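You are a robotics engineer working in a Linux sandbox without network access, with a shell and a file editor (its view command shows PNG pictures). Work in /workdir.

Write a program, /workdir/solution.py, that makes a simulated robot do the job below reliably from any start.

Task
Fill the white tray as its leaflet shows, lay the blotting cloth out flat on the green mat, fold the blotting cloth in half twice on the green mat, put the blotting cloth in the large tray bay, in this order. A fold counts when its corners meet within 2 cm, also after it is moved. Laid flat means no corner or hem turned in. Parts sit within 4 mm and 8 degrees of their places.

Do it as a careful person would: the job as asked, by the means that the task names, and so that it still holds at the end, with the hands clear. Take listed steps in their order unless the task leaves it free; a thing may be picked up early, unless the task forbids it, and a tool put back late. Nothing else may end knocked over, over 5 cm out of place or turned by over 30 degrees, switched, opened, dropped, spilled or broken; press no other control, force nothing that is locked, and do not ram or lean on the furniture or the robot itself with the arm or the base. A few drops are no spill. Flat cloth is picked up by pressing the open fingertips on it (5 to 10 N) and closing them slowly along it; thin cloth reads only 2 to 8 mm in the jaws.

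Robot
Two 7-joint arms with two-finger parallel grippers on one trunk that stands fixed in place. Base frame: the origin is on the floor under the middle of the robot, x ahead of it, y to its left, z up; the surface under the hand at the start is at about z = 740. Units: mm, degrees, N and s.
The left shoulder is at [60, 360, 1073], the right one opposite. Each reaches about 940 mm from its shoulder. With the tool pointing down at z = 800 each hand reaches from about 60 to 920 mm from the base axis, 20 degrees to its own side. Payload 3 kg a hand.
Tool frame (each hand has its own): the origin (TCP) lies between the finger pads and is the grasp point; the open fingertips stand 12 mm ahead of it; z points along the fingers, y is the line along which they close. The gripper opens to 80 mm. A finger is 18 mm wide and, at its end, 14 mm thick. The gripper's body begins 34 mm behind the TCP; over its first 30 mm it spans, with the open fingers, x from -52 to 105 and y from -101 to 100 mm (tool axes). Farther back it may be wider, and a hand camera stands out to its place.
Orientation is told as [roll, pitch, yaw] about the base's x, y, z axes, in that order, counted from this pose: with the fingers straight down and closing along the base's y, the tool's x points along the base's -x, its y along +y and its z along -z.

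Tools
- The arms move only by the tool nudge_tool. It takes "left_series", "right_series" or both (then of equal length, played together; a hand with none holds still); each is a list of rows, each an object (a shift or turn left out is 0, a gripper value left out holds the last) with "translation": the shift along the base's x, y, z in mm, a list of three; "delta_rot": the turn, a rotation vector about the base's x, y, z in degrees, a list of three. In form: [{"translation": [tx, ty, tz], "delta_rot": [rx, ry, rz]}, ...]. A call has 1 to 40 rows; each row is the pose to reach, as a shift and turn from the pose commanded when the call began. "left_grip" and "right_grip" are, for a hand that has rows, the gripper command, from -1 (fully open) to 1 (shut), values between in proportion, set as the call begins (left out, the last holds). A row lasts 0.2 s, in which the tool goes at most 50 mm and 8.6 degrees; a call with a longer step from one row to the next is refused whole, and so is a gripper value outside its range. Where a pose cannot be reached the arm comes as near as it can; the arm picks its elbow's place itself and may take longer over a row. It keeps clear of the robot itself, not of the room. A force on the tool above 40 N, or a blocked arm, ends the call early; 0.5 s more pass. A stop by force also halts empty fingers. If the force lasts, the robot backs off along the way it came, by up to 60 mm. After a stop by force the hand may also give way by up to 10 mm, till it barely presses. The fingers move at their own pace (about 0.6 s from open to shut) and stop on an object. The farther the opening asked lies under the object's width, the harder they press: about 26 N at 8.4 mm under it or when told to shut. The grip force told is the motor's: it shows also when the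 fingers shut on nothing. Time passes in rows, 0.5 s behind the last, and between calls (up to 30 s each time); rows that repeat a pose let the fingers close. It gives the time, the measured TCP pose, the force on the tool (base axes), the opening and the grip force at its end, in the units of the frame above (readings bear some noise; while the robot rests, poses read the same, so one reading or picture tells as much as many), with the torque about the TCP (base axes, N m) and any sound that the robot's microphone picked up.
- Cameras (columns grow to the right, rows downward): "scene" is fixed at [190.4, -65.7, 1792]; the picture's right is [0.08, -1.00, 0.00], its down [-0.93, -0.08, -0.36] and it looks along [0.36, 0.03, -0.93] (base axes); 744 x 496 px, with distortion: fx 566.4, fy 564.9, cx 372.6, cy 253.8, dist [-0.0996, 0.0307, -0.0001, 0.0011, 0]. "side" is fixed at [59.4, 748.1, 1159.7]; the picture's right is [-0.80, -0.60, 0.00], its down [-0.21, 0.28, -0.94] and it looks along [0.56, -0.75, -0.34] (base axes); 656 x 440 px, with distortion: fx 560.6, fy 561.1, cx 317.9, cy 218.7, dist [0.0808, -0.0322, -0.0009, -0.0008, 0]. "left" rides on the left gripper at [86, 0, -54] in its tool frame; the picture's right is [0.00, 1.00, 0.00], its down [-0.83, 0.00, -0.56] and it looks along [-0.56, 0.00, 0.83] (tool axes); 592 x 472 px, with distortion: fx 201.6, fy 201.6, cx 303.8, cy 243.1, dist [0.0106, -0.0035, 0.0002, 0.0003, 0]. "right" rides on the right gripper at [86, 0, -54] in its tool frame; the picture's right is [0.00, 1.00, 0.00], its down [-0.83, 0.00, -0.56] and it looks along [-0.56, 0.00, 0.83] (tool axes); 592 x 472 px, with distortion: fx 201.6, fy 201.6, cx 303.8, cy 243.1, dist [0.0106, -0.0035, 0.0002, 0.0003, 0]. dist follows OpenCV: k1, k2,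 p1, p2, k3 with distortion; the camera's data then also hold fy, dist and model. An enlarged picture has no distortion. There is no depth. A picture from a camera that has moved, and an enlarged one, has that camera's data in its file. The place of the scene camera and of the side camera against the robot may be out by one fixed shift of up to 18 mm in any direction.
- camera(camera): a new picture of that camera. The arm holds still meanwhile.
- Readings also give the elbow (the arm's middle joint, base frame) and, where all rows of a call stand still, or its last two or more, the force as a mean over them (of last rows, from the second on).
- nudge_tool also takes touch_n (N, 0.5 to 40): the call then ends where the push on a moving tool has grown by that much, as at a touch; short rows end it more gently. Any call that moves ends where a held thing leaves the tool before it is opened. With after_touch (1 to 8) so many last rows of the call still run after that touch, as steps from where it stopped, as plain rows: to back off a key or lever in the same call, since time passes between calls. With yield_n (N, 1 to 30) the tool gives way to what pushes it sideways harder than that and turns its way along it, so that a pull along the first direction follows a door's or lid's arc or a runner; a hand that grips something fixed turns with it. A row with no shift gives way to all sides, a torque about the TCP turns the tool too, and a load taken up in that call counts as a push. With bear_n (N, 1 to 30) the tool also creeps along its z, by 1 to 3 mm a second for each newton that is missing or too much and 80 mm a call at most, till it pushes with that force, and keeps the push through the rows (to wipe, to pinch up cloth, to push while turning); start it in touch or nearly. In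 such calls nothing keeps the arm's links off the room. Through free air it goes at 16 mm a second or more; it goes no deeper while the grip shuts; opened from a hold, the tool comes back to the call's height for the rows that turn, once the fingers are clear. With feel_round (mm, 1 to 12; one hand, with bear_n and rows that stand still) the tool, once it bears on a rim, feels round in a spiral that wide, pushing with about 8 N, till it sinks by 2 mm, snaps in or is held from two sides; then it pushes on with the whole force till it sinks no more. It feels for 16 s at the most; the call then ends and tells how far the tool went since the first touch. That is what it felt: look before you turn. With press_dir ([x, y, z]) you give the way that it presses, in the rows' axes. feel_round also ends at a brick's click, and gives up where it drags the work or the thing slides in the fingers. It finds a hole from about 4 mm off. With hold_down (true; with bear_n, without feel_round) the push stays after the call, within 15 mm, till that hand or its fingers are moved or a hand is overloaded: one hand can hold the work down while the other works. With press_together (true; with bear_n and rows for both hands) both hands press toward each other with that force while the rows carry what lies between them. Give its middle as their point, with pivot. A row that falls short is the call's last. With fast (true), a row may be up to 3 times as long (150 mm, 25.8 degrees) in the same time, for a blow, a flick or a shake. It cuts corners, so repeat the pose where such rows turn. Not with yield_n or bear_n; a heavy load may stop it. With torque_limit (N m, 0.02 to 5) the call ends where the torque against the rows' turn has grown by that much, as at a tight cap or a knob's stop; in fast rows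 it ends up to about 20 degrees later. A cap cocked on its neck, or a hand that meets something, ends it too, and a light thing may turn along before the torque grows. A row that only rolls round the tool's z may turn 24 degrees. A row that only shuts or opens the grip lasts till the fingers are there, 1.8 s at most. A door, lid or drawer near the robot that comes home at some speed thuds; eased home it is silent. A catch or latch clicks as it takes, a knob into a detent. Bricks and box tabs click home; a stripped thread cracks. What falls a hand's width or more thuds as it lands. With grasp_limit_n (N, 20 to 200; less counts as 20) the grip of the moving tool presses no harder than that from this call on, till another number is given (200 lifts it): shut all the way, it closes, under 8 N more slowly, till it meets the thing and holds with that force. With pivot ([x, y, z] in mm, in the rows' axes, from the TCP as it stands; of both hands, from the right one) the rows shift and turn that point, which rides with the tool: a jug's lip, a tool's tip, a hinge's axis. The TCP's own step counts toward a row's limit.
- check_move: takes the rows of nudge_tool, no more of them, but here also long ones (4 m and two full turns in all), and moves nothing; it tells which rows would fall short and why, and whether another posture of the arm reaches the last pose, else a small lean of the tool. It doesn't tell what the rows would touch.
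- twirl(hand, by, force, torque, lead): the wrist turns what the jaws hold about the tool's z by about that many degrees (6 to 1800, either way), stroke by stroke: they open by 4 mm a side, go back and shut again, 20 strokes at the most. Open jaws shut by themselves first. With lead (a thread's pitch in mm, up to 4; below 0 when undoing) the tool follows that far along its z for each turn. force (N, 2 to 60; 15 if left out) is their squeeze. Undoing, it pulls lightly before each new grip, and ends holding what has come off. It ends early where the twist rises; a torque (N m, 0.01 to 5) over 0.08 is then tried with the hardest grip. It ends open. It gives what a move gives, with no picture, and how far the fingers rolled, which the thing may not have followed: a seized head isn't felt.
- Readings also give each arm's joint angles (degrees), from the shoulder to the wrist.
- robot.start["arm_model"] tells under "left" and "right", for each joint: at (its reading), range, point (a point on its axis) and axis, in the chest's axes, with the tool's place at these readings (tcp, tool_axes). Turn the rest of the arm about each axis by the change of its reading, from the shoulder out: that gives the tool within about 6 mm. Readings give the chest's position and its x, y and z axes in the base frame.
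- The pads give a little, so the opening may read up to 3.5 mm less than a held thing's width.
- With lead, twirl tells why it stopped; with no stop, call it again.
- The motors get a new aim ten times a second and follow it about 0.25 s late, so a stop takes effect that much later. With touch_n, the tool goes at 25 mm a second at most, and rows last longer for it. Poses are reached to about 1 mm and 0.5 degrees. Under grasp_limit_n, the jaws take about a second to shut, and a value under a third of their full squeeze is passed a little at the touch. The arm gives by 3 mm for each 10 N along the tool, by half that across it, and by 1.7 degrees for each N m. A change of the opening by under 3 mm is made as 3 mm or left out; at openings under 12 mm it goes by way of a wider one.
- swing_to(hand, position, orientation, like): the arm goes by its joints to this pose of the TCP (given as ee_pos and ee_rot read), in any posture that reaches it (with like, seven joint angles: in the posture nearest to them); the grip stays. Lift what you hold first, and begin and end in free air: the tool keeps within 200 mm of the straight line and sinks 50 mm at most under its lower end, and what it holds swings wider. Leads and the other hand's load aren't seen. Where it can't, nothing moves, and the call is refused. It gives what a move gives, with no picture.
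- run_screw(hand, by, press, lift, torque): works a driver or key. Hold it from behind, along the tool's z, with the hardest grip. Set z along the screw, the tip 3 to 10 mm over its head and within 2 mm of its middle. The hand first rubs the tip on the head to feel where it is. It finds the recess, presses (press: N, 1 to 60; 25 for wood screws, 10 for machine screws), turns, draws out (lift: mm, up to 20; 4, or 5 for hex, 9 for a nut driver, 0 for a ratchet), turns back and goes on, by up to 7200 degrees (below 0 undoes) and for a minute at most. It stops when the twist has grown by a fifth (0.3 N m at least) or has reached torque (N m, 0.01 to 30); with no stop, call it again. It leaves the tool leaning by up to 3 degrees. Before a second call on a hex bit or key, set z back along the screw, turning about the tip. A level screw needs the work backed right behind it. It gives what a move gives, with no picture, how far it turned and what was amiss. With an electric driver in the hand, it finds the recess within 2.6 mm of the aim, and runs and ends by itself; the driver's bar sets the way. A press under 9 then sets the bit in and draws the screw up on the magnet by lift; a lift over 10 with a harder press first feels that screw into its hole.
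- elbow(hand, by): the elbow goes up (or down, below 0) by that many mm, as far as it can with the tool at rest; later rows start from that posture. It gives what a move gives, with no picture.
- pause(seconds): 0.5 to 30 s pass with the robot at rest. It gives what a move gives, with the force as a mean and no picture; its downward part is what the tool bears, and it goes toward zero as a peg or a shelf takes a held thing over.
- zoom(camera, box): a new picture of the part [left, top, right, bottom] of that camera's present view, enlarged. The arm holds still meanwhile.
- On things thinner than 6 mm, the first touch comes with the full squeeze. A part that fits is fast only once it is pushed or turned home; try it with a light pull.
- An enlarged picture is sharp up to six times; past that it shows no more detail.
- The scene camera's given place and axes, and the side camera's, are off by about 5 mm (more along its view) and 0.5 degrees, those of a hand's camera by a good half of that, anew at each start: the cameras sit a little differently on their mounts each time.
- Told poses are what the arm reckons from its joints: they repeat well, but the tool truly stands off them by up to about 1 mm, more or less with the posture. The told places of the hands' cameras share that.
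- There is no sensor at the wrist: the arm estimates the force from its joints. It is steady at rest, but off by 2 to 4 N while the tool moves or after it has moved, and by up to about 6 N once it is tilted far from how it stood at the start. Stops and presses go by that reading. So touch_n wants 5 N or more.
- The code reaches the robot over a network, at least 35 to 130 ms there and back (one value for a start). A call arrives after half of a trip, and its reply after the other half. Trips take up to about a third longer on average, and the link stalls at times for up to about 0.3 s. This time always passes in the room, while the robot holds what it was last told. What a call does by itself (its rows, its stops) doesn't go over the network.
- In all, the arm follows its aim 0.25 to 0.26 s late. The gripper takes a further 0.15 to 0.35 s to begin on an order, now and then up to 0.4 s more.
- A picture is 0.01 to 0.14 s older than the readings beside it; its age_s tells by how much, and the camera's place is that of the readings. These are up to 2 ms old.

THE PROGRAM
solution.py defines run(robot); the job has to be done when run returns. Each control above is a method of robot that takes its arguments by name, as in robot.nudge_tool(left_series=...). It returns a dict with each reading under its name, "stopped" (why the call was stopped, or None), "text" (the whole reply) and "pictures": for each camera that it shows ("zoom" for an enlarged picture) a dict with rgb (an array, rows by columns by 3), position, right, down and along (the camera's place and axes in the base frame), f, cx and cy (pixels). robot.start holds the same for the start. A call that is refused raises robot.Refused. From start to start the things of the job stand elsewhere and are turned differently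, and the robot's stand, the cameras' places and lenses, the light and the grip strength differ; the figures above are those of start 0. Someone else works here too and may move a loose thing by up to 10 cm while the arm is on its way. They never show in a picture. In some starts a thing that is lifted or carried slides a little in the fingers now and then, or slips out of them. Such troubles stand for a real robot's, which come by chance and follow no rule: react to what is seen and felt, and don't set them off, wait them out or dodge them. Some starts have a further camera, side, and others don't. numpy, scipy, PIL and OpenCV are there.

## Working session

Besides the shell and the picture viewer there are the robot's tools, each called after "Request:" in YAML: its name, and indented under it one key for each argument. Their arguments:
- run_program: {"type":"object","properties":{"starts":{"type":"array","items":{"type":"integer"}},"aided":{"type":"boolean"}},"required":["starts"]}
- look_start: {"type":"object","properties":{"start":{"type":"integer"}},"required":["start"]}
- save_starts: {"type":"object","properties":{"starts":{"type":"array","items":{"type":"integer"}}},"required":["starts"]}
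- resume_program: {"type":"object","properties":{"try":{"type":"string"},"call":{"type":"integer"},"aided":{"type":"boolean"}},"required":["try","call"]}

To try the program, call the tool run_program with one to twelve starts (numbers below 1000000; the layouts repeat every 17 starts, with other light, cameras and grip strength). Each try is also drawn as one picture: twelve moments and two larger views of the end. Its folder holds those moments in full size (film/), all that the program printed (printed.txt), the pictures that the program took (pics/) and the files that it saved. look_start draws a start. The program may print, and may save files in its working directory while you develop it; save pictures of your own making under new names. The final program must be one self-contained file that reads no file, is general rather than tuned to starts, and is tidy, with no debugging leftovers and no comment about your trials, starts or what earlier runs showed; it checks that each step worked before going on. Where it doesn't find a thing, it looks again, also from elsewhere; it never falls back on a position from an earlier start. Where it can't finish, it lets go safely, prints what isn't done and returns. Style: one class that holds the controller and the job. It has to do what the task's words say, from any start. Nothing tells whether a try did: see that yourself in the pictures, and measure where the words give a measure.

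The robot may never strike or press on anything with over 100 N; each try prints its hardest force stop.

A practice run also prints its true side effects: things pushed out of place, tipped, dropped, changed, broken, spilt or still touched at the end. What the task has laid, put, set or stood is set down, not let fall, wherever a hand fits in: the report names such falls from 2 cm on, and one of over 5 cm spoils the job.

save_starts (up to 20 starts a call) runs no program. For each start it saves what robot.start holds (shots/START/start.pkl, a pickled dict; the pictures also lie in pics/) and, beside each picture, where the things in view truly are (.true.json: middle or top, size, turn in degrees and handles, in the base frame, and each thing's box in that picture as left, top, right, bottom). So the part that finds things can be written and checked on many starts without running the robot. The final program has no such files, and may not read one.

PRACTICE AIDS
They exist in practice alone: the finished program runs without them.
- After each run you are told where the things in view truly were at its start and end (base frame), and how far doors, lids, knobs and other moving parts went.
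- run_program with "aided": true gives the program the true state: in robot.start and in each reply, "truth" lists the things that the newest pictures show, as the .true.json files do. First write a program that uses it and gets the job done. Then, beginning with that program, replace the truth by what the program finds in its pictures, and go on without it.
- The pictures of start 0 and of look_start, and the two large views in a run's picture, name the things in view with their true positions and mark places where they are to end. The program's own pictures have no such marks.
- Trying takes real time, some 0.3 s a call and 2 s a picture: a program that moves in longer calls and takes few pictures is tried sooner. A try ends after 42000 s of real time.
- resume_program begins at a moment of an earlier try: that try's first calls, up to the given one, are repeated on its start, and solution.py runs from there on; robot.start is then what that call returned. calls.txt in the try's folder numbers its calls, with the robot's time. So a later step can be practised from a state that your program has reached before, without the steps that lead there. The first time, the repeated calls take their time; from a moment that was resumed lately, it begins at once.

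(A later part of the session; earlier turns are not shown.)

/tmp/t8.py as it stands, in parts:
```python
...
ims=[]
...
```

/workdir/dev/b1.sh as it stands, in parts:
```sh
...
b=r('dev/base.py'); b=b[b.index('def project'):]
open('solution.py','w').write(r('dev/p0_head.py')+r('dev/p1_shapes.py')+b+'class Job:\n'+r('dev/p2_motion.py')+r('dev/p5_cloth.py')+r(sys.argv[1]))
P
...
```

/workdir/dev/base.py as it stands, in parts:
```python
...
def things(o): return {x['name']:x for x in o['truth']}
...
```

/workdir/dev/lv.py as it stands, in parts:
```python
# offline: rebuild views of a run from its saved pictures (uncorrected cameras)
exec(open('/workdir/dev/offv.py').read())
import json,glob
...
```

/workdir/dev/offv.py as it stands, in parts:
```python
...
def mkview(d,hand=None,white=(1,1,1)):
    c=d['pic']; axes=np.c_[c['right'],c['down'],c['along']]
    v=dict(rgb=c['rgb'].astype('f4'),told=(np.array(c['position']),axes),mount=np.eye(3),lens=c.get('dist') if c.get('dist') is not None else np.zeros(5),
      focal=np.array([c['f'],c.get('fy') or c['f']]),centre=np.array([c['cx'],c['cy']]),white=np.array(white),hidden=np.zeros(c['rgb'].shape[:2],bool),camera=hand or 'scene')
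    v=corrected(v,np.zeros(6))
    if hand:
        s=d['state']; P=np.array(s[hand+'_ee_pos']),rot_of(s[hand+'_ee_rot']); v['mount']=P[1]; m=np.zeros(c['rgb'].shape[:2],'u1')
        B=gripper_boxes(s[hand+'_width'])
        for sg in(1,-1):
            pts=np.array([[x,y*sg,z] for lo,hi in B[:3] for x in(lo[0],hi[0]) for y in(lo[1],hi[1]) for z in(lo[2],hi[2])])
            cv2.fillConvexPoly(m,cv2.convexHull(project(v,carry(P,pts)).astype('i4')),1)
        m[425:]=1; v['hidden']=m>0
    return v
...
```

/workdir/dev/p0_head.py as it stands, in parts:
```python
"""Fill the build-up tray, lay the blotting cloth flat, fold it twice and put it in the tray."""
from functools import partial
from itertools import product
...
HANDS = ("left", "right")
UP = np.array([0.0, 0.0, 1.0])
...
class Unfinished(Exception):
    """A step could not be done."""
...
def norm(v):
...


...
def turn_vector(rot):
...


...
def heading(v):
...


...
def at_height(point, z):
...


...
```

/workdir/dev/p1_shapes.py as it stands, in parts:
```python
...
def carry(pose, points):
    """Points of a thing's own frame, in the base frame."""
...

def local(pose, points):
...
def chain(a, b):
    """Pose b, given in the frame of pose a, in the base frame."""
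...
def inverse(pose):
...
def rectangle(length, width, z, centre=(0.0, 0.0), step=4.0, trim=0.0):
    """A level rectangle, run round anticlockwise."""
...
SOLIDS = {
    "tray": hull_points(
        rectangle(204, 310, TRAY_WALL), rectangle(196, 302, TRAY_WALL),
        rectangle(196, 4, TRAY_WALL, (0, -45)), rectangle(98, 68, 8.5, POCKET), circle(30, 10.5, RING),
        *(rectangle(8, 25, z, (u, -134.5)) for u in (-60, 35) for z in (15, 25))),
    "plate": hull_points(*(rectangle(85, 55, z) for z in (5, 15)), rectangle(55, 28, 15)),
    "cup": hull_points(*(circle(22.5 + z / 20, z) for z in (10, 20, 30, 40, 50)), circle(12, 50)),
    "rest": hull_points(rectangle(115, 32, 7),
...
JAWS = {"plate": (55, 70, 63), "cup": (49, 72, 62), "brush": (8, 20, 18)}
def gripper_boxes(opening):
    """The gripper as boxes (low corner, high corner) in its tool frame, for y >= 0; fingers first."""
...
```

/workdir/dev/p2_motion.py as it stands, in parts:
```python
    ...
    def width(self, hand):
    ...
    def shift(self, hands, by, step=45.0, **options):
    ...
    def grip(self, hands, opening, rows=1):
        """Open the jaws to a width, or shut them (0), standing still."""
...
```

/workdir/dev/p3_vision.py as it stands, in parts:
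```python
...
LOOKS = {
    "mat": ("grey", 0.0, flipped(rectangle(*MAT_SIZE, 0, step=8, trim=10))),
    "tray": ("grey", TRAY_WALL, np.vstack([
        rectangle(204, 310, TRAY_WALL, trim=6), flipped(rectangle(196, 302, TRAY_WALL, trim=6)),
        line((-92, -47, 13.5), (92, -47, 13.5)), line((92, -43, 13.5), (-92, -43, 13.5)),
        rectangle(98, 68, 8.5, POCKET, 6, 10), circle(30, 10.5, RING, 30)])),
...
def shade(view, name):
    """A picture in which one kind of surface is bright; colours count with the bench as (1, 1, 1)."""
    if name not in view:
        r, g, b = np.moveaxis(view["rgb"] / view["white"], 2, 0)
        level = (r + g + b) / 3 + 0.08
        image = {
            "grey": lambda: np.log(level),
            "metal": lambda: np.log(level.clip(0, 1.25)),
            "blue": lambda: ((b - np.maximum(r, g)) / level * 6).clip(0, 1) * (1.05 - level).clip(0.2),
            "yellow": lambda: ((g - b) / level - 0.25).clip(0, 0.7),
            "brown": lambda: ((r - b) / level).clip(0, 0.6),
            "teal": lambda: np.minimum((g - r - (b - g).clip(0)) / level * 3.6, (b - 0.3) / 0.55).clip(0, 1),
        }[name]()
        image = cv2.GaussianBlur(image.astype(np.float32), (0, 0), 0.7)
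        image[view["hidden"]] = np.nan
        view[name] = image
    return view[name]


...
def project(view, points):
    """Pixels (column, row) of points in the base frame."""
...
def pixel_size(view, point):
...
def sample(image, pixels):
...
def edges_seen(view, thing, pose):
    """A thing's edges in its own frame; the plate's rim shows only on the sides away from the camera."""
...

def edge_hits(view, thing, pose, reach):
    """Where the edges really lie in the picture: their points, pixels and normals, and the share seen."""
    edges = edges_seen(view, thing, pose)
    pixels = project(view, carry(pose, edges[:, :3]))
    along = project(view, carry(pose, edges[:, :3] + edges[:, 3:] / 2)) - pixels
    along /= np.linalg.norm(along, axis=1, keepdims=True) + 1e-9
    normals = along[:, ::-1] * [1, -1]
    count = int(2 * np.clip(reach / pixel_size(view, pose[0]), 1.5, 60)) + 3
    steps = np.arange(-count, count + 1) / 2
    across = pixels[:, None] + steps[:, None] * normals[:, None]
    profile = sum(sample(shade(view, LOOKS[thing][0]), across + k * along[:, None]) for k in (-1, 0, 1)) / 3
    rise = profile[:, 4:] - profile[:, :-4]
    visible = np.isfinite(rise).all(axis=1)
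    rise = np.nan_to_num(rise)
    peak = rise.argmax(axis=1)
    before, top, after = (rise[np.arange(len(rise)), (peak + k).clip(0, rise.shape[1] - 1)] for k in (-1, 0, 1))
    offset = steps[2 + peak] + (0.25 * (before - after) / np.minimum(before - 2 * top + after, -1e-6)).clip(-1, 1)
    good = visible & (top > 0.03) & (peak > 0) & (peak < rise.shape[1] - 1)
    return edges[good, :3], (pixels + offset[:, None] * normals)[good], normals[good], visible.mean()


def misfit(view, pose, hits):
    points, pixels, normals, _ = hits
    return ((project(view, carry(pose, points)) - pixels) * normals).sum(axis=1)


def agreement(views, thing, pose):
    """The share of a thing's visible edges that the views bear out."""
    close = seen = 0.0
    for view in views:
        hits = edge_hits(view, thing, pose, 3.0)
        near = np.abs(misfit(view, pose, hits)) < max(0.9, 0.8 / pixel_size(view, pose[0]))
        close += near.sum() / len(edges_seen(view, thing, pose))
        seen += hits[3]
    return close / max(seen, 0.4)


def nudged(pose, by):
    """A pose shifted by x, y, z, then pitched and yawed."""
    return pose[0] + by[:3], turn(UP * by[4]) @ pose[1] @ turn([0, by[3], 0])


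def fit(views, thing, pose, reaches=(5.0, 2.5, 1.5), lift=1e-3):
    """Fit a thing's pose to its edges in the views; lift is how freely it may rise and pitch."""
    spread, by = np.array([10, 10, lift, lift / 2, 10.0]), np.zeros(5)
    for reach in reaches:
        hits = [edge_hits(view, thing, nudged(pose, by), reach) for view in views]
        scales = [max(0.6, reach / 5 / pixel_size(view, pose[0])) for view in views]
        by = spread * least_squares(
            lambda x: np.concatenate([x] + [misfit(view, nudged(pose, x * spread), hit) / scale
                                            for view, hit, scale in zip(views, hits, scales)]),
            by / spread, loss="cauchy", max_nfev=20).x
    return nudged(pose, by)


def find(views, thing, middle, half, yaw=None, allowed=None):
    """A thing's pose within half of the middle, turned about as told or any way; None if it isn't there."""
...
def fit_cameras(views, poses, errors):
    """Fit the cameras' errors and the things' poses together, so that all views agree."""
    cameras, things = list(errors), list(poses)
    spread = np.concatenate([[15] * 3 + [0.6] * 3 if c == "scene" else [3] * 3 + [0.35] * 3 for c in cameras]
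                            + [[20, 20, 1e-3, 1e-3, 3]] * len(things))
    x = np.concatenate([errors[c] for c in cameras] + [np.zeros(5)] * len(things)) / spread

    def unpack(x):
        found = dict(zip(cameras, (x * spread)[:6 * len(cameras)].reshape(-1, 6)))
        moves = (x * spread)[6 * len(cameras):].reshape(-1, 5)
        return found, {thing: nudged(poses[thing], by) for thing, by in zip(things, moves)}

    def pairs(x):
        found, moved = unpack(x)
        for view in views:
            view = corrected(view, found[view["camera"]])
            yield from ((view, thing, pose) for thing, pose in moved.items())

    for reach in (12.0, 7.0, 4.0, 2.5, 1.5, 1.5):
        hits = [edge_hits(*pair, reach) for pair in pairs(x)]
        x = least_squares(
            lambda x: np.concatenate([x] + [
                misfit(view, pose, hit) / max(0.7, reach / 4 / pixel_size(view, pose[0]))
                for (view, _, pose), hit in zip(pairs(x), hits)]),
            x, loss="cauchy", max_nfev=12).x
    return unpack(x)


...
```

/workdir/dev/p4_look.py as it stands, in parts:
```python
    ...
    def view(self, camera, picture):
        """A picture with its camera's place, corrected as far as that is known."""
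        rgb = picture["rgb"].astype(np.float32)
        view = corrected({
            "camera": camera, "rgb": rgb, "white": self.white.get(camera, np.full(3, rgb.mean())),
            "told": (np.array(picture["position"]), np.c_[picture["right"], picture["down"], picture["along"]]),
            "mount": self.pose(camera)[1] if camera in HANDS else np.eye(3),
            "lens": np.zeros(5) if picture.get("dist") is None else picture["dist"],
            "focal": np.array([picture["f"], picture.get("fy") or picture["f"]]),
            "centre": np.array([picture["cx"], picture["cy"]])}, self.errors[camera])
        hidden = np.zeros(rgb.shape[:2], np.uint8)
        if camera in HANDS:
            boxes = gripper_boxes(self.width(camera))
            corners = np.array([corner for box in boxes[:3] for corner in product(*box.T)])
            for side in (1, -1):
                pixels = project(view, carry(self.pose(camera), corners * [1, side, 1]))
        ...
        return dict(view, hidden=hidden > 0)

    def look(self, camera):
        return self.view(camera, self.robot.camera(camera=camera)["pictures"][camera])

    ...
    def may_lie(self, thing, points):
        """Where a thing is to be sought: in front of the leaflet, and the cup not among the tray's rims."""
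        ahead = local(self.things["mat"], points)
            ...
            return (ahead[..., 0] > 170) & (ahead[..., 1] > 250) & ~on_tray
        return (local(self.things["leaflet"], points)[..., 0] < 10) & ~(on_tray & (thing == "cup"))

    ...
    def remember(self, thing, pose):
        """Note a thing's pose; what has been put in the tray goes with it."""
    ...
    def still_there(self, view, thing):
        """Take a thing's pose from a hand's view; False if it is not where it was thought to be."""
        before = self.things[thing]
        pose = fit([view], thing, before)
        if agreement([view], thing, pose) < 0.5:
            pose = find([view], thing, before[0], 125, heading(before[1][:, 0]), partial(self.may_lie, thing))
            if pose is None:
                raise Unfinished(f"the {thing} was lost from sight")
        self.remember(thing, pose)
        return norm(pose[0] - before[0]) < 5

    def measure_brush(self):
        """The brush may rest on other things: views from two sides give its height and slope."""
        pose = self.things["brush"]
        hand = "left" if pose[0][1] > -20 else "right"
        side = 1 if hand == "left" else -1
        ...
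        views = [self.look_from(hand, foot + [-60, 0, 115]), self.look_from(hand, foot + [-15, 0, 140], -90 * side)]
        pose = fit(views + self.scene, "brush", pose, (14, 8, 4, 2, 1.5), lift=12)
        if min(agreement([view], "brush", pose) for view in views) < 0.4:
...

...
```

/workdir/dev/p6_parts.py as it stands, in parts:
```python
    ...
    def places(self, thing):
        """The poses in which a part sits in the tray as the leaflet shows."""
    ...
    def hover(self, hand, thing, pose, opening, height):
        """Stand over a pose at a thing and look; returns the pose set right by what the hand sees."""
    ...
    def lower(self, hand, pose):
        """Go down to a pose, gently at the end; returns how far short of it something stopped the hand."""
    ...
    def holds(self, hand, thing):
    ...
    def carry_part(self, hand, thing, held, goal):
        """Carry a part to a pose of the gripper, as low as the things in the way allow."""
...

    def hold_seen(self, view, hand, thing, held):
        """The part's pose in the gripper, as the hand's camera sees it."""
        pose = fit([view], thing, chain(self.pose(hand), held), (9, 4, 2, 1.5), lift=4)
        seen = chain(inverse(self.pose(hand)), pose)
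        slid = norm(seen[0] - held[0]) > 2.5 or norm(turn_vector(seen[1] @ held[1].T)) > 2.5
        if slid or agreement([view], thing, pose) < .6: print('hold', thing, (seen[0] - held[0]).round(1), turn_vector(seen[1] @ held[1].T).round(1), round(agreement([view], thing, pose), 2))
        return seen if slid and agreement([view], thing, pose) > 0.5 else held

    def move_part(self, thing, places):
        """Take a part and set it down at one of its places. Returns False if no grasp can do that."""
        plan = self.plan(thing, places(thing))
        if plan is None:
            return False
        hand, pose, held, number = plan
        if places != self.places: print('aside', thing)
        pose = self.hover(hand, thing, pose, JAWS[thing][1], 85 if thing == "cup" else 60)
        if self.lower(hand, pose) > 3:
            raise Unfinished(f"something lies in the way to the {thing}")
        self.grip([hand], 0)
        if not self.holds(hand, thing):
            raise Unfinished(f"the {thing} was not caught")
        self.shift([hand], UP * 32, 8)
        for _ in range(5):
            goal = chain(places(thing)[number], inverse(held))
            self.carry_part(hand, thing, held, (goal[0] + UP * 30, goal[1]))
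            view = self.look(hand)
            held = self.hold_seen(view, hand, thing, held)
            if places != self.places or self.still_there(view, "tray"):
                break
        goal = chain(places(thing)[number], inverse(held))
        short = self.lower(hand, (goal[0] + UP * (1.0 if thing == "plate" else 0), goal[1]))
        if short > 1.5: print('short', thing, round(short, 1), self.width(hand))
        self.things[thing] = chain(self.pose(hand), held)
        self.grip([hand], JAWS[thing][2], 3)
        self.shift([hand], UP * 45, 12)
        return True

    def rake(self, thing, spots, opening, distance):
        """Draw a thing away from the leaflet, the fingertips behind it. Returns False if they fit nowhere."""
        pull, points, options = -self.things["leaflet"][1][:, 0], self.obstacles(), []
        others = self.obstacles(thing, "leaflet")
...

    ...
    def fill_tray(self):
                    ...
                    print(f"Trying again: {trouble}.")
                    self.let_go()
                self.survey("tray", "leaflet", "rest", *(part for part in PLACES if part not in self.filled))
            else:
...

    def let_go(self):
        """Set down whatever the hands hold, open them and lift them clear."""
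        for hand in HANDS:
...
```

View /tmp/a.png

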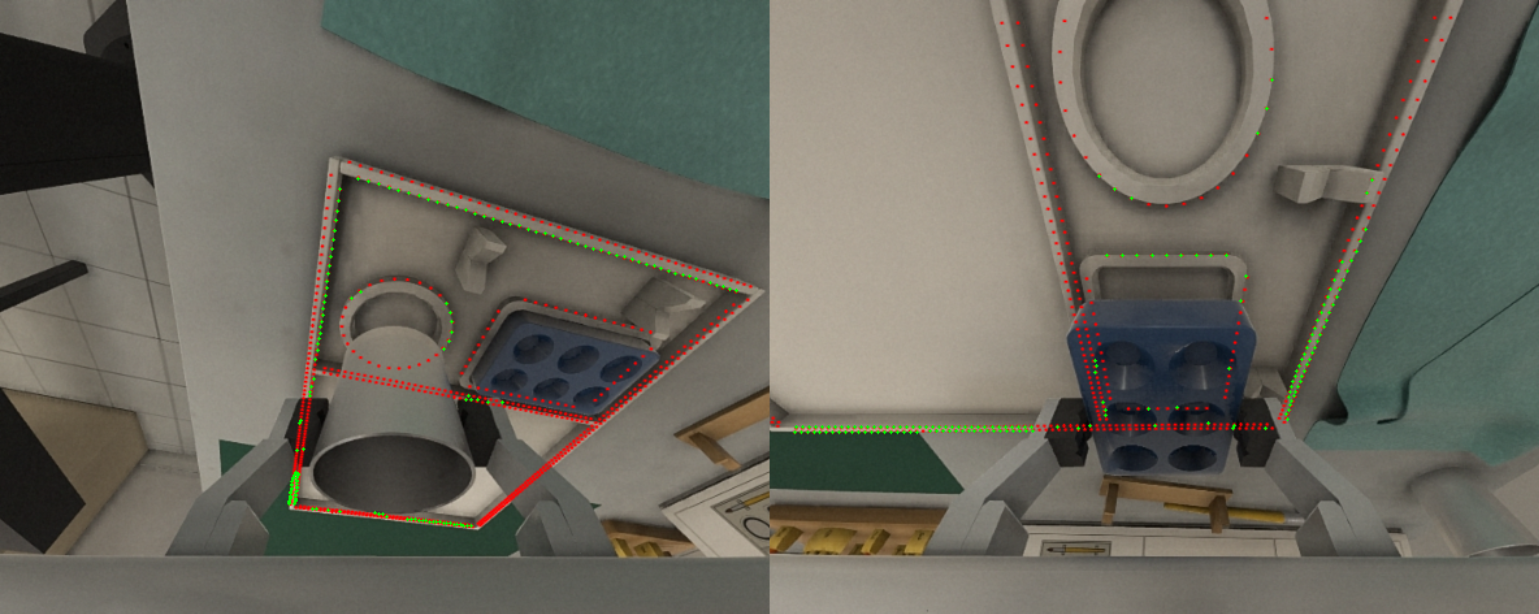

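```bash
cd /workdir && python3 - <<'E'
s=open('dev/p3_vision.py').read()
s=s.replace('''    if name not in view:''','''    if name not in view["shades"]:''').replace('''        view[name] = image
    return view[name]
''','''        view["shades"][name] = image
    return view["shades"][name]


def hiding(view, solids):
    """The view without what these solids, each given by points, cover in it."""
    hidden = view["hidden"].astype(np.uint8)
    for points in solids:
        cv2.fillConvexPoly(hidden, cv2.convexHull(project(view, points).clip(-4000, 4000).astype(np.int32)), 1)
    return dict(view, hidden=hidden > 0, shades={})
''')
a=s.index('def edge_hits'); b=s.index('def nudged')
s=s[:a]+'''def edge_hits(view, thing, pose, reach):
    """Where edges really lie, up to reach from their places: points, pixels, normals, pixels a mm, share seen."""
    edges = edges_seen(view, thing, pose)
    points, way = edges[:, :3], edges[:, 3:]
    pixels, ahead, left = (project(view, carry(pose, points + step)) for step in (0, way, np.cross(UP, way)))
    along = (ahead - pixels) / (np.linalg.norm(ahead - pixels, axis=1, keepdims=True) + 1e-9)
    normals = along[:, ::-1] * [1, -1]
    scale = np.abs(((left - pixels) * normals).sum(axis=1))
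    limit = np.clip(reach * scale, 1.5, 60)
    steps = np.arange(-2 * int(limit.max()) - 5, 2 * int(limit.max()) + 6) / 2
    across = pixels[:, None] + steps[:, None] * normals[:, None]
    profile = sum(sample(shade(view, LOOKS[thing][0]), across + k * along[:, None]) for k in (-1, 0, 1)) / 3
    rise, steps = profile[:, 4:] - profile[:, :-4], steps[2:-2]
    within = np.abs(steps) <= limit[:, None]
    visible = (np.isfinite(rise) | ~within).all(axis=1)
    rise = np.nan_to_num(rise)
    peak = np.where(within, rise, -1).argmax(axis=1).clip(1, len(steps) - 2)
    before, top, after = (rise[np.arange(len(rise)), peak + k] for k in (-1, 0, 1))
    offset = steps[peak] + 0.25 * (before - after) / np.minimum(before - 2 * top + after, -1e-6)
    good = visible & (top > 0.03) & (top >= np.maximum(before, after))
    return points[good], (pixels + offset[:, None] * normals)[good], normals[good], scale[good], visible.mean()


def misfit(view, pose, hits, slack):
    """How far the edges lie from their hits, in units of slack (mm), or of a pixel where that is more."""
    points, pixels, normals, scale, _ = hits
    return ((project(view, carry(pose, points)) - pixels) * normals).sum(axis=1) / np.maximum(0.8, slack * scale)


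def agreement(views, thing, pose):
    """The share of a thing's visible edges that the views bear out."""
    close = seen = 0.0
    for view in views:
        hits = edge_hits(view, thing, pose, 3.0)
        close += (np.abs(misfit(view, pose, hits, 0.8)) < 1.1).sum() / len(edges_seen(view, thing, pose))
        seen += hits[-1]
    return close / max(seen, 0.35)


'''+s[b:]
s=s.replace('''        scales = [max(0.6, reach / 5 / pixel_size(view, pose[0])) for view in views]
''','').replace('''[misfit(view, nudged(pose, x * spread), hit) / scale
                                            for view, hit, scale in zip(views, hits, scales)]),''','''[misfit(view, nudged(pose, x * spread), hit, reach / 4)
                                            for view, hit in zip(views, hits)]),''')
s=s.replace('''[
                misfit(view, pose, hit) / max(0.7, reach / 4 / pixel_size(view, pose[0]))
                for (view, _, pose), hit in zip(pairs(x), hits)]),''','''[misfit(view, pose, hit, reach / 4)
                                            for (view, _, pose), hit in zip(pairs(x), hits)]),''')
s=s.replace("def fit(views, thing, pose, reaches=(5.0, 2.5, 1.5), lift=1e-3):","def fit(views, thing, pose, reaches=(5.0, 2.5, 1.5), rise=1e-3, pitch=1e-3):")
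s=s.replace("lift is how freely it may rise and pitch.","rise and pitch tell how far it may leave its level.").replace("[10, 10, lift, lift / 2, 10.0]","[10, 10, rise, pitch, 10.0]")
open('dev/p3_vision.py','w').write(s)

s=open('dev/p4_look.py').read()
a=s.index('        hidden = np.zeros(rgb.shape[:2], np.uint8)'); b=s.index('    def look(self')
s=s[:a]+'''        if camera not in HANDS:
            return view
        boxes, pose = gripper_boxes(self.width(camera)), self.pose(camera)
        finger = np.array([corner for box in boxes[:3] for corner in product(*box.T)])
        view["hidden"][int(project(view, carry(pose, boxes[3, 1] * [1, 0, 1]))[1]):] = True
        return hiding(view, [carry(pose, finger * [1, side, 1]) for side in (1, -1)])

'''+s[b:]
s=s.replace('''rgb.mean())),
''','''rgb.mean())),
            "hidden": np.zeros(rgb.shape[:2], bool), "shades": {},
''')
s=s.replace('''"""Where a thing is to be sought: in front of the leaflet, and the cup not among the tray's rims."""''','''"""Where a thing is to be sought: the leaflet behind the tray, all else in front of the leaflet."""''')
s=s.replace('''        return (local(self.things["leaflet"], points)[..., 0] < 10) & ~(on_tray & (thing == "cup"))''','''        return local(self.things["leaflet"], points)[..., 0] < 10''')
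a=s.index('        before = self.things[thing]\n        pose = fit('); b=s.index('    def measure_brush')
s=s[:a]+'''        before = self.things[thing]
        if thing == "tray":
            view = hiding(view, [carry(self.things[part], SOLIDS[part]) for part in ("plate", "cup")])
        pose = fit([view], thing, before, rise=0.3 if thing == "tray" else 1e-3)
        if agreement([view], thing, pose) < 0.5: print('agree', thing, agreement([view], thing, pose))
        if agreement([view], thing, pose) < 0.45:
            pose = find([view], thing, before[0], 125, heading(before[1][:, 0]), partial(self.may_lie, thing))
            if pose is None:
                raise Unfinished(f"the {thing} was lost from sight")
        self.remember(thing, (at_height(pose[0], before[0][2]), pose[1]))
        return norm(pose[0] - before[0]) < 5

'''+s[b:]
s=s.replace("lift=12)","rise=12, pitch=6)")
open('dev/p4_look.py','w').write(s)

s=open('dev/p1_shapes.py').read()
s=s.replace('''rectangle(85, 55, z) for z in (5, 15))''','''rectangle(85, 55, z) for z in (1, 8, 15))''').replace("for z in (10, 20, 30, 40, 50))","for z in (1, 10, 20, 30, 40, 50))")
open('dev/p1_shapes.py','w').write(s)

s=open('dev/p6_parts.py').read()
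a=s.index('    def hold_seen'); b=s.index('    def rake(')
s=s[:a]+'''    def hold_seen(self, view, hand, thing, held):
        """The part's pose in the gripper, as the hand's camera sees it; None if it can't tell."""
        pose = fit([view], thing, chain(self.pose(hand), held), (10, 5, 2.5, 1.5), rise=3, pitch=3)
        if agreement([view], thing, pose) < .5: print('unseen', thing)
        return chain(inverse(self.pose(hand)), pose) if agreement([view], thing, pose) > 0.45 else None

    def line_up(self, hand, thing, held, places, number):
        """Lift a part and bring it over its place; returns the gripper's pose there and the hold by then."""
        first, now = self.hold_seen(self.look(hand), hand, thing, held), held
        self.shift([hand], UP * 32, 8)
        for height in (30, 30, 110, 30, 110, 30):
            goal = chain(places(thing)[number], inverse(now))
            self.carry_part(hand, thing, now, (goal[0] + UP * height, goal[1]))
            view = self.look(hand)
            seen = self.hold_seen(view, hand, thing, now)
            if first is not None and seen is not None:
                slid = chain(seen, chain(inverse(first), held))
                if norm(slid[0] - held[0]) > 1.5 or norm(turn_vector(slid[1] @ held[1].T)) > 2:
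                    print('slid in hand', thing, (slid[0] - held[0]).round(1), turn_vector(slid[1] @ held[1].T).round(1))
                    now = slid
            self.things[thing] = chain(self.pose(hand), now)
            with suppress(Unfinished):
                if places != self.places or self.still_there(view, "tray") and height == 30:
                    return chain(places(thing)[number], inverse(now)), now
        raise Unfinished("the tray was lost from sight")

    def move_part(self, thing, places):
        """Take a part and set it down at one of its places. Returns False if no grasp can do that."""
        plan = self.plan(thing, places(thing))
        if plan is None:
            return False
        hand, pose, held, number = plan
        if places != self.places: print('aside', thing)
        pose = self.hover(hand, thing, pose, JAWS[thing][1], 85 if thing == "cup" else 60)
        if self.lower(hand, pose) > 3:
            raise Unfinished(f"something lies in the way to the {thing}")
        self.grip([hand], 0)
        try:
            if not self.holds(hand, thing):
                raise Unfinished(f"the {thing} was not caught")
            pose, held = self.line_up(hand, thing, held, places, number)
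        finally:
            if self.holds(hand, thing):
                short = self.lower(hand, (pose[0] + UP * (thing == "plate"), pose[1]))
                if short > 1.5: print('short', thing, round(short, 1), self.width(hand))
                self.things[thing] = chain(self.pose(hand), held)
            self.grip([hand], JAWS[thing][2], 3)
            self.shift([hand], UP * 45, 12)
        return True

'''+s[b:]
a=s.index('\n    def let_go')
s=s[:a].replace("                    self.let_go()\n","")
open('dev/p6_parts.py','w').write(s)
s=open('dev/p0_head.py').read()
s=s.replace("from functools","from contextlib import suppress\nfrom functools")
open('dev/p0_head.py','w').write(s)
s=open('dev/offv.py').read()
s=s.replace("camera=hand or 'scene')","camera=hand or 'scene',shades={})")
open('dev/offv.py','w').write(s)
E
sed -i 's/p=fit(\[v\],t,p,(8,5,2.5,1.5)); h=.*/p=fit([v],t,p,(8,5,2.5,1.5),rise=.3); print(p[0],agreement([v],t,p))/; /for u in h\[1\]/,$d' /tmp/t8.py; python3 /tmp/t8.py; sed -i 's/search(v,/search([v],/g; s/search(H\[0\],/search(H[:1],/; s/np.array(\[550,-200,0.\])/np.array([550,-200,740.])/; s/np.array(\[550,100,0.\])/np.array([550,100,740.])/; s/agreement(corrected(v,err\[v\[.camera.\]\]),/agreement([corrected(v,err[v["camera"]])],/' /tmp/t1.py; OMP_NUM_THREADS=1 python3 /tmp/t1.py l0,l1,l2,r0,r1,r2 | cut -d'L' -f1; bash dev/mk.sh dev/t_fill.py
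```

```text
[570.75460884 -26.4332766  742.47845984] 0.5942249240121581
[570.76145539 -27.42917668 742.73392915] 0.6744791666666667
1 mat [-0.3 -1.2] 0.02 tray [-0.3 -1.1] 0.0 [1.0, 1.0, 0.98, 0.95, 0.83, 0.83, 1.0, 0.98] 
2 mat [ 0.5 -1. ] -0.13 tray [ 1.3 -0.3] 0.2 [0.89, 0.81, 0.76, 0.9, 0.85, 0.91, 0.95, 0.95] 
3 mat [-0.1 -0.2] -0.08 tray [0.3 0.1] 0.4 [1.0, 1.0, 1.0, 0.97, 0.8, 0.91, 1.0, 1.0] 
5 mat [ 0.9 -1.6] 0.08 tray [ 0.7 -0.3] -0.4 [0.97, 0.96, 0.94, 0.87, 0.95, 0.8, 1.0, 1.0] 
6 mat [-0.3 -0.3] -0.03 tray [ 0.  -0.3] -0.3 [0.98, 0.98, 0.91, 0.96, 0.91, 0.9, 0.99, 0.95] 
7 mat [-0.  -0.9] 0.05 tray [ 0.1 -0.6] 0.5 [1.0, 1.0, 0.93, 0.97, 0.86, 0.89, 1.0, 0.99] 
8 mat [1.1 0.6] 0.17 tray [0.2 0.5] 0.4 [0.98, 0.98, 0.93, 0.98, 0.83, 0.77, 1.0, 0.89] 
9 mat [0.5 0.6] -0.11 tray [1.  1.4] -0.4 [0.96, 0.92, 0.96, 1.0, 0.87, 0.92, 1.0, 1.0] 
10 mat [ 0.1 -1.1] 0.04 tray [-0.6 -1.2] -0.4 [0.91, 0.87, 0.91, 0.96, 0.9, 0.95, 0.97, 0.95] 
13 mat [0.5 0.9] 0.19 tray [-0.   0.5] 0.6 [0.97, 0.92, 0.97, 0.88, 0.75, 0.81, 1.0, 0.99] 
15 mat [1.5 0. ] 0.32 tray [-0.   0.3] 0.8 [0.99, 0.96, 0.97, 0.99, 0.92, 0.95, 0.97, 0.91] 
16 mat [2.  0.6] 0.14 tray [ 0.9 -0.2] -0.2 [0.89, 0.92, 0.96, 0.97, 0.97, 1.0, 1.0, 1.0] 
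1273 solution.py
```

Request:
run_program:
  starts: [1,3,6,7,15]
  aided: true

```text
start 1: the program ran to its end; ended at 212 s after 124 calls; force stops 0; side effects: none; picture: runs/039_start1/film.png
truly, at the start (base frame, mm): build-up tray middle [572.0, -49.0, 752.0], turned -157.0 degrees; welled mixing plate middle [748.0, 207.0, 747.0], turned -87.0 degrees; rinsing cup middle [746.0, 304.0, 765.0], turned 85.0 degrees; build-up brush middle [816.0, 158.0, 744.0], turned 83.0 degrees; blotting cloth middle [567.0, 256.0, 742.0], its own corners [[418.0, 282.0, 741.0], [450.0, 156.0, 741.0], [707.0, 168.0, 741.0], [656.0, 193.0, 752.0]], 60% lying open; green mat top [605.0, -305.0, 740.0], turned -90.0 degrees; large tray bay top [593.0, -99.0, 744.0], turned -157.0 degrees; premolar section middle [850.0, -153.0, 762.0], turned -90.0 degrees; premolar die middle [850.0, -194.0, 760.0], turned -90.0 degrees; incisor section middle [851.0, -236.0, 763.0], turned -90.0 degrees; molar die middle [850.0, -278.0, 760.0], turned -90.0 degrees; double molar section middle [895.0, -152.0, 762.0], turned -90.0 degrees; canine die middle [895.0, -194.0, 760.0], turned -90.0 degrees; single molar section middle [895.0, -236.0, 762.0], turned -90.0 degrees; wooden brush rest middle [781.0, 74.0, 752.0], turned -101.0 degrees; die rack middle [895.0, -215.0, 753.0], turned -90.0 degrees
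truly, at the end (base frame, mm): build-up tray middle [573.0, -26.0, 752.0], turned -177.0 degrees; welled mixing plate middle [608.0, 61.0, 751.0], turned 4.0 degrees; rinsing cup middle [510.0, 54.0, 769.0], turned 84.0 degrees; build-up brush middle [562.0, 108.0, 763.0], turned -177.0 degrees; blotting cloth middle [567.0, 256.0, 742.0], its own corners [[418.0, 282.0, 741.0], [450.0, 156.0, 741.0], [707.0, 168.0, 741.0], [656.0, 193.0, 752.0]], 60% lying open; green mat top [605.0, -305.0, 740.0], turned -90.0 degrees; large tray bay top [576.0, -80.0, 744.0], turned -177.0 degrees
slid 24 -20
slid in hand cup [ 1.3  0.3 -0.2] [-0.   0.6  4.6]
rake brush 44
unseen brush
unseen brush
off brush [2.1 0.6 1.3] -0.0
END [([0.0, -1.0, 7.0], -179), ([1.0, 1.0, 25.0], -99), ([4.0, 0.0, 1.0], 0)] 210.8

start 3: the program ran to its end; ended at 313 s after 174 calls; force stops 0; side effects: none; picture: runs/039_start3/film.png
truly, at the start (base frame, mm): build-up tray middle [418.0, -139.0, 752.0], turned 174.0 degrees; welled mixing plate middle [666.0, 179.0, 747.0], turned 90.0 degrees; rinsing cup middle [685.0, 291.0, 765.0], turned 95.0 degrees; build-up brush middle [669.0, 133.0, 759.0], turned 117.0 degrees; blotting cloth middle [404.0, 193.0, 743.0], its own corners [[260.0, 232.0, 741.0], [279.0, 105.0, 741.0], [535.0, 93.0, 741.0], [487.0, 123.0, 752.0]], 59% lying open; green mat top [455.0, -355.0, 740.0], turned -90.0 degrees; large tray bay top [413.0, -193.0, 744.0], turned 174.0 degrees; wooden brush rest middle [645.0, -23.0, 752.0], turned -90.0 degrees; premolar section middle [700.0, -203.0, 762.0], turned -90.0 degrees; premolar die middle [700.0, -244.0, 760.0], turned -90.0 degrees; incisor section middle [701.0, -286.0, 763.0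], turned -90.0 degrees; molar die middle [700.0, -328.0, 760.0], turned -90.0 degrees; double molar section middle [745.0, -202.0, 762.0], turned -90.0 degrees; canine die middle [745.0, -244.0, 760.0], turned -90.0 degrees; single molar section middle [745.0, -286.0, 762.0], turned -90.0 degrees; build-up tray leaflet middle [865.0, 75.0, 873.0], turned -96.0 degrees
truly, at the end (base frame, mm): build-up tray middle [418.0, -97.0, 752.0], turned 180.0 degrees; welled mixing plate middle [458.0, -12.0, 751.0], turned 180.0 degrees; rinsing cup middle [361.0, -12.0, 769.0], turned 94.0 degrees; build-up brush middle [421.0, 37.0, 763.0], turned 180.0 degrees; blotting cloth middle [404.0, 193.0, 743.0], its own corners [[260.0, 232.0, 741.0], [279.0, 105.0, 741.0], [535.0, 93.0, 741.0], [487.0, 123.0, 752.0]], 59% lying open; green mat top [455.0, -355.0, 740.0], turned -90.0 degrees; large tray bay top [418.0, -151.0, 744.0], turned 180.0 degrees; ball nut middle [535.0, -727.0, 752.0], turned -90.0 degrees; ball nut middle [535.0, -593.0, 752.0], turned -90.0 degrees; joint cover middle [602.0, -727.0, 747.0], turned -90.0 degrees; joint cover middle [602.0, -593.0, 747.0], turned -90.0 degrees
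truly, parts that move: door lever turns from 0 (shut) to 40 (open) degrees: -0 at the start, -0 to -0 on the way, -0 at the end
slid 44 5
aside brush
short brush 47.3 0.0
Trying again: the brush left the fingers.
slid in hand cup [ 4.1 -0.1 -0.8] [-0.1  1.9 -6.1]
short cup 5.3 49.0
off cup [-0.4  3.  -4. ] 0
agree cup 0.3875
Trying again: the cup was lost from sight.
off cup [-2.9 -0.8 -4. ] 0
agree cup 0.4375
Trying again: the cup was lost from sight.
off cup [-2.7 -0.6 -4. ] 0
unseen brush
Trying again: the brush left the fingers.
short brush 3.6 7.8
END [([0.0, -1.0, 7.0], 0), ([-1.0, -1.0, 25.0], -86), ([-3.0, 0.0, 1.0], 0)] 311.5

start 6: the program ran to its end; ended at 462 s after 273 calls; force stops 0; side effects: none; picture: runs/039_start6/film.png
truly, at the start (base frame, mm): build-up tray middle [590.0, 57.0, 752.0], turned -89.0 degrees; welled mixing plate middle [766.0, 308.0, 747.0], turned 26.0 degrees; rinsing cup middle [797.0, 404.0, 765.0], turned 142.0 degrees; build-up brush middle [841.0, 77.0, 744.0], turned 104.0 degrees; blotting cloth middle [576.0, 355.0, 743.0], its own corners [[433.0, 399.0, 741.0], [448.0, 271.0, 741.0], [704.0, 251.0, 741.0], [657.0, 282.0, 752.0]], 60% lying open; green mat top [605.0, -205.0, 740.0], turned -90.0 degrees; large tray bay top [644.0, 58.0, 744.0], turned -89.0 degrees; incisor section middle [851.0, -136.0, 763.0], turned -90.0 degrees; molar die middle [850.0, -178.0, 760.0], turned -90.0 degrees; premolar die middle [850.0, -94.0, 760.0], turned -90.0 degrees; premolar section middle [850.0, -52.0, 762.0], turned -90.0 degrees; single molar section middle [895.0, -136.0, 762.0], turned -90.0 degrees; canine section middle [895.0, -178.0, 763.0], turned -90.0 degrees; canine die middle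 [895.0, -94.0, 760.0], turned -90.0 degrees; die rack middle [895.0, -115.0, 753.0], turned -90.0 degrees; double molar section middle [895.0, -52.0, 762.0], turned -90.0 degrees
truly, at the end (base frame, mm): build-up tray middle [568.0, 57.0, 752.0], turned -90.0 degrees; welled mixing plate middle [485.0, 97.0, 751.0], turned -90.0 degrees; rinsing cup middle [484.0, -1.0, 769.0], turned 129.0 degrees; build-up brush middle [525.0, -192.0, 744.0], turned 91.0 degrees; blotting cloth middle [576.0, 355.0, 743.0], its own corners [[433.0, 399.0, 741.0], [448.0, 271.0, 741.0], [704.0, 251.0, 741.0], [657.0, 282.0, 752.0]], 60% lying open; green mat top [605.0, -205.0, 740.0], turned -90.0 degrees; large tray bay top [622.0, 56.0, 744.0], turned -90.0 degrees
slid in hand plate [-1.3  0.1  1.6] [ 0.   0.  -0.1]
agree cup 0.025
Trying again: the cup has been moved.
slid in hand cup [ 2.7  0.2 -0.5] [-0.1  1.2 -6.4]
short cup 4.6 48.0
off cup [-0.5 -3.3  4.6] 0
agree cup 0.3875
Trying again: the cup was lost from sight.
off cup [-2.1  0.4 -4. ] 0
rake rest 43
rake rest 40
rake brush 47
aside brush
unseen brush
Trying again: the brush left the fingers.
unseen brush
unseen brush
aside brush
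slid in hand brush [-1.4  0.5 -2.2] [0.  3.6 0.3]
agree brush 0.4883720930232558
unseen brush
unseen brush
aside brush
slid in hand brush [-0.6  0.8 -2.4] [0.1 5.  0.4]
the brush is not in its place
END [([-0.0, 1.0, 7.0], 0), ([-0.0, -0.0, 25.0], -141), ([249.0, 91.0, -18.0], -179)] 460.5

start 7: the program ran to its end; ended at 275 s after 172 calls; force stops 0; side effects: none; picture: runs/039_start7/film.png
truly, at the start (base frame, mm): build-up tray middle [591.0, -134.0, 752.0], turned -156.0 degrees; welled mixing plate middle [820.0, 153.0, 747.0], turned 34.0 degrees; rinsing cup middle [709.0, 309.0, 765.0], turned 28.0 degrees; build-up brush middle [838.0, -40.0, 763.0], turned -116.0 degrees; blotting cloth middle [555.0, 192.0, 743.0], its own corners [[409.0, 230.0, 741.0], [431.0, 101.0, 741.0], [688.0, 95.0, 741.0], [638.0, 123.0, 753.0]], 59% lying open; green mat top [605.0, -355.0, 740.0], turned -90.0 degrees; large tray bay top [614.0, -183.0, 744.0], turned -156.0 degrees; premolar die middle [850.0, -244.0, 760.0], turned -90.0 degrees; premolar section middle [850.0, -203.0, 762.0], turned -90.0 degrees; incisor section middle [851.0, -286.0, 763.0], turned -90.0 degrees; molar die middle [850.0, -328.0, 760.0], turned -90.0 degrees; canine die middle [895.0, -244.0, 760.0], turned -90.0 degrees; double molar section middle [895.0, -202.0, 762.0], turned -90.0 degrees; single molar section middle [895.0, -286.0, 762.0], turned -90.0 degrees; die rack middle [895.0, -265.0, 753.0], turned -90.0 degrees; canine section middle [895.0, -328.0, 763.0], turned -90.0 degrees
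truly, at the end (base frame, mm): build-up tray middle [591.0, -90.0, 752.0], turned -175.0 degrees; welled mixing plate middle [623.0, -2.0, 751.0], turned 5.0 degrees; rinsing cup middle [526.0, -11.0, 769.0], turned 13.0 degrees; build-up brush middle [578.0, 44.0, 763.0], turned -175.0 degrees; blotting cloth middle [555.0, 192.0, 743.0], its own corners [[409.0, 230.0, 741.0], [431.0, 101.0, 741.0], [688.0, 95.0, 741.0], [638.0, 123.0, 753.0]], 59% lying open; green mat top [605.0, -355.0, 740.0], turned -90.0 degrees; large tray bay top [595.0, -143.0, 744.0], turned -175.0 degrees
slid 44 -20
slid in hand cup [-0.1 -0.3  0.1] [-0.  -0.1 -3.3]
short brush 3.8 8.3
off brush [3.5 0.8 3.8] -0.3
short brush 2.1 8.3
off brush [6.2 0.5 2.1] -0.3
off brush [4.8 0.3 0.8] -0.3
agree brush 0.4883720930232558
short brush 2.2 8.3
off brush [2.3 0.5 2.2] -0.3
END [([0.0, -1.0, 7.0], -180), ([-0.0, -0.0, 25.0], -172), ([1.0, -0.0, 1.0], 0)] 274.2

start 15: the program ran to its end; ended at 406 s after 274 calls; force stops 0; side effects: none; picture: runs/039_start15/film.png
truly, at the start (base frame, mm): build-up tray middle [574.0, -115.0, 752.0], turned 2.0 degrees; welled mixing plate middle [762.0, 104.0, 753.0], turned 171.0 degrees; rinsing cup middle [727.0, 219.0, 765.0], turned -79.0 degrees; build-up brush middle [784.0, 53.0, 745.0], turned 76.0 degrees; blotting cloth middle [504.0, 161.0, 743.0], its own corners [[359.0, 203.0, 741.0], [377.0, 74.0, 741.0], [633.0, 59.0, 741.0], [585.0, 90.0, 753.0]], 60% lying open; green mat top [555.0, -405.0, 740.0], turned -90.0 degrees; large tray bay top [572.0, -61.0, 744.0], turned 2.0 degrees; premolar die middle [800.0, -294.0, 760.0], turned -90.0 degrees; incisor section middle [801.0, -336.0, 763.0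], turned -90.0 degrees; premolar section middle [800.0, -252.0, 762.0], turned -90.0 degrees; molar die middle [800.0, -378.0, 760.0], turned -90.0 degrees; single molar section middle [845.0, -336.0, 762.0], turned -90.0 degrees; canine die middle [845.0, -294.0, 760.0], turned -90.0 degrees; double molar section middle [845.0, -252.0, 762.0], turned -90.0 degrees; canine section middle [845.0, -378.0, 763.0], turned -90.0 degrees; wooden brush rest middle [739.0, -85.0, 752.0], turned -95.0 degrees
truly, at the end (base frame, mm): build-up tray middle [574.0, -114.0, 752.0], turned 2.0 degrees; welled mixing plate middle [537.0, -200.0, 751.0], turned -177.0 degrees; rinsing cup middle [636.0, -195.0, 769.0], turned -79.0 degrees; build-up brush middle [473.0, -385.0, 744.0], turned -180.0 degrees; blotting cloth middle [504.0, 161.0, 743.0], its own corners [[359.0, 203.0, 741.0], [377.0, 74.0, 741.0], [633.0, 59.0, 741.0], [585.0, 90.0, 753.0]], 60% lying open; green mat top [555.0, -405.0, 740.0], turned -90.0 degrees; large tray bay top [572.0, -60.0, 744.0], turned 2.0 degrees
agree plate 0.44692737430167595
Trying again: the plate was lost from sight.
agree plate 0.4245810055865922
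Trying again: the plate was lost from sight.
agree plate 0.4581005586592179
unseen plate
unseen plate
slid in hand cup [-1.  -0.1  0.5] [ 0.4 -0.1  2.6]
aside brush
unseen brush
unseen brush
unseen brush
unseen brush
aside brush
agree brush 0.45348837209302323
short brush 3.2 7.4
agree brush 0.0
Trying again: the brush has been moved.
unseen brush
short brush 1.8 5.1
aside brush
short brush 1.6 7.4
Trying again: the brush was lost from sight.
Trying again: the brush was lost from sight.
the brush is not in its place
END [([0.0, -1.0, 7.0], -179), ([1.0, 1.0, 25.0], -81), ([-110.0, -133.0, -18.0], 178)] 404.6
```

```bash
cd /workdir
for s in 3 6; do ls runs/039_start$s/pics | grep -E '(left|right).png' | tr '\n' ' ' | sed 's/.png//g; s/_left/l/g; s/_right/r/g'; echo; done; head -3 runs/039_start3/calls.txt; ls runs/039_start3
```

```text
000l 000r 005l 007l 010l 014r 016r 019r 030l 039l 054l 057l 060l 064l 080l 084l 088l 101l 105l 109l 122l 124l 129r 133l 135l 143l 145l 154l 159r 161r 163r 168r 180r 182r 184r 188r 192r 
000l 000r 005l 007l 010l 014r 016r 019r 030l 043l 047l 052l 067l 077l 081l 086l 099l 102l 111l 113l 115l 118l 123r 126l 129l 131l 145l 147l 149l 163l 165l 167l 180l 183l 185l 189l 204r 207r 210r 215r 218r 231l 233l 238r 242r 245r 259r 262r 266r 270r 273r 286l 288l 293r 297r 300r 
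1 3.1 s nudge_tool
2 3.2 s camera
3 9.0 s nudge_tool
calls.txt
film
film.png
pics
printed.txt
solution.py
```

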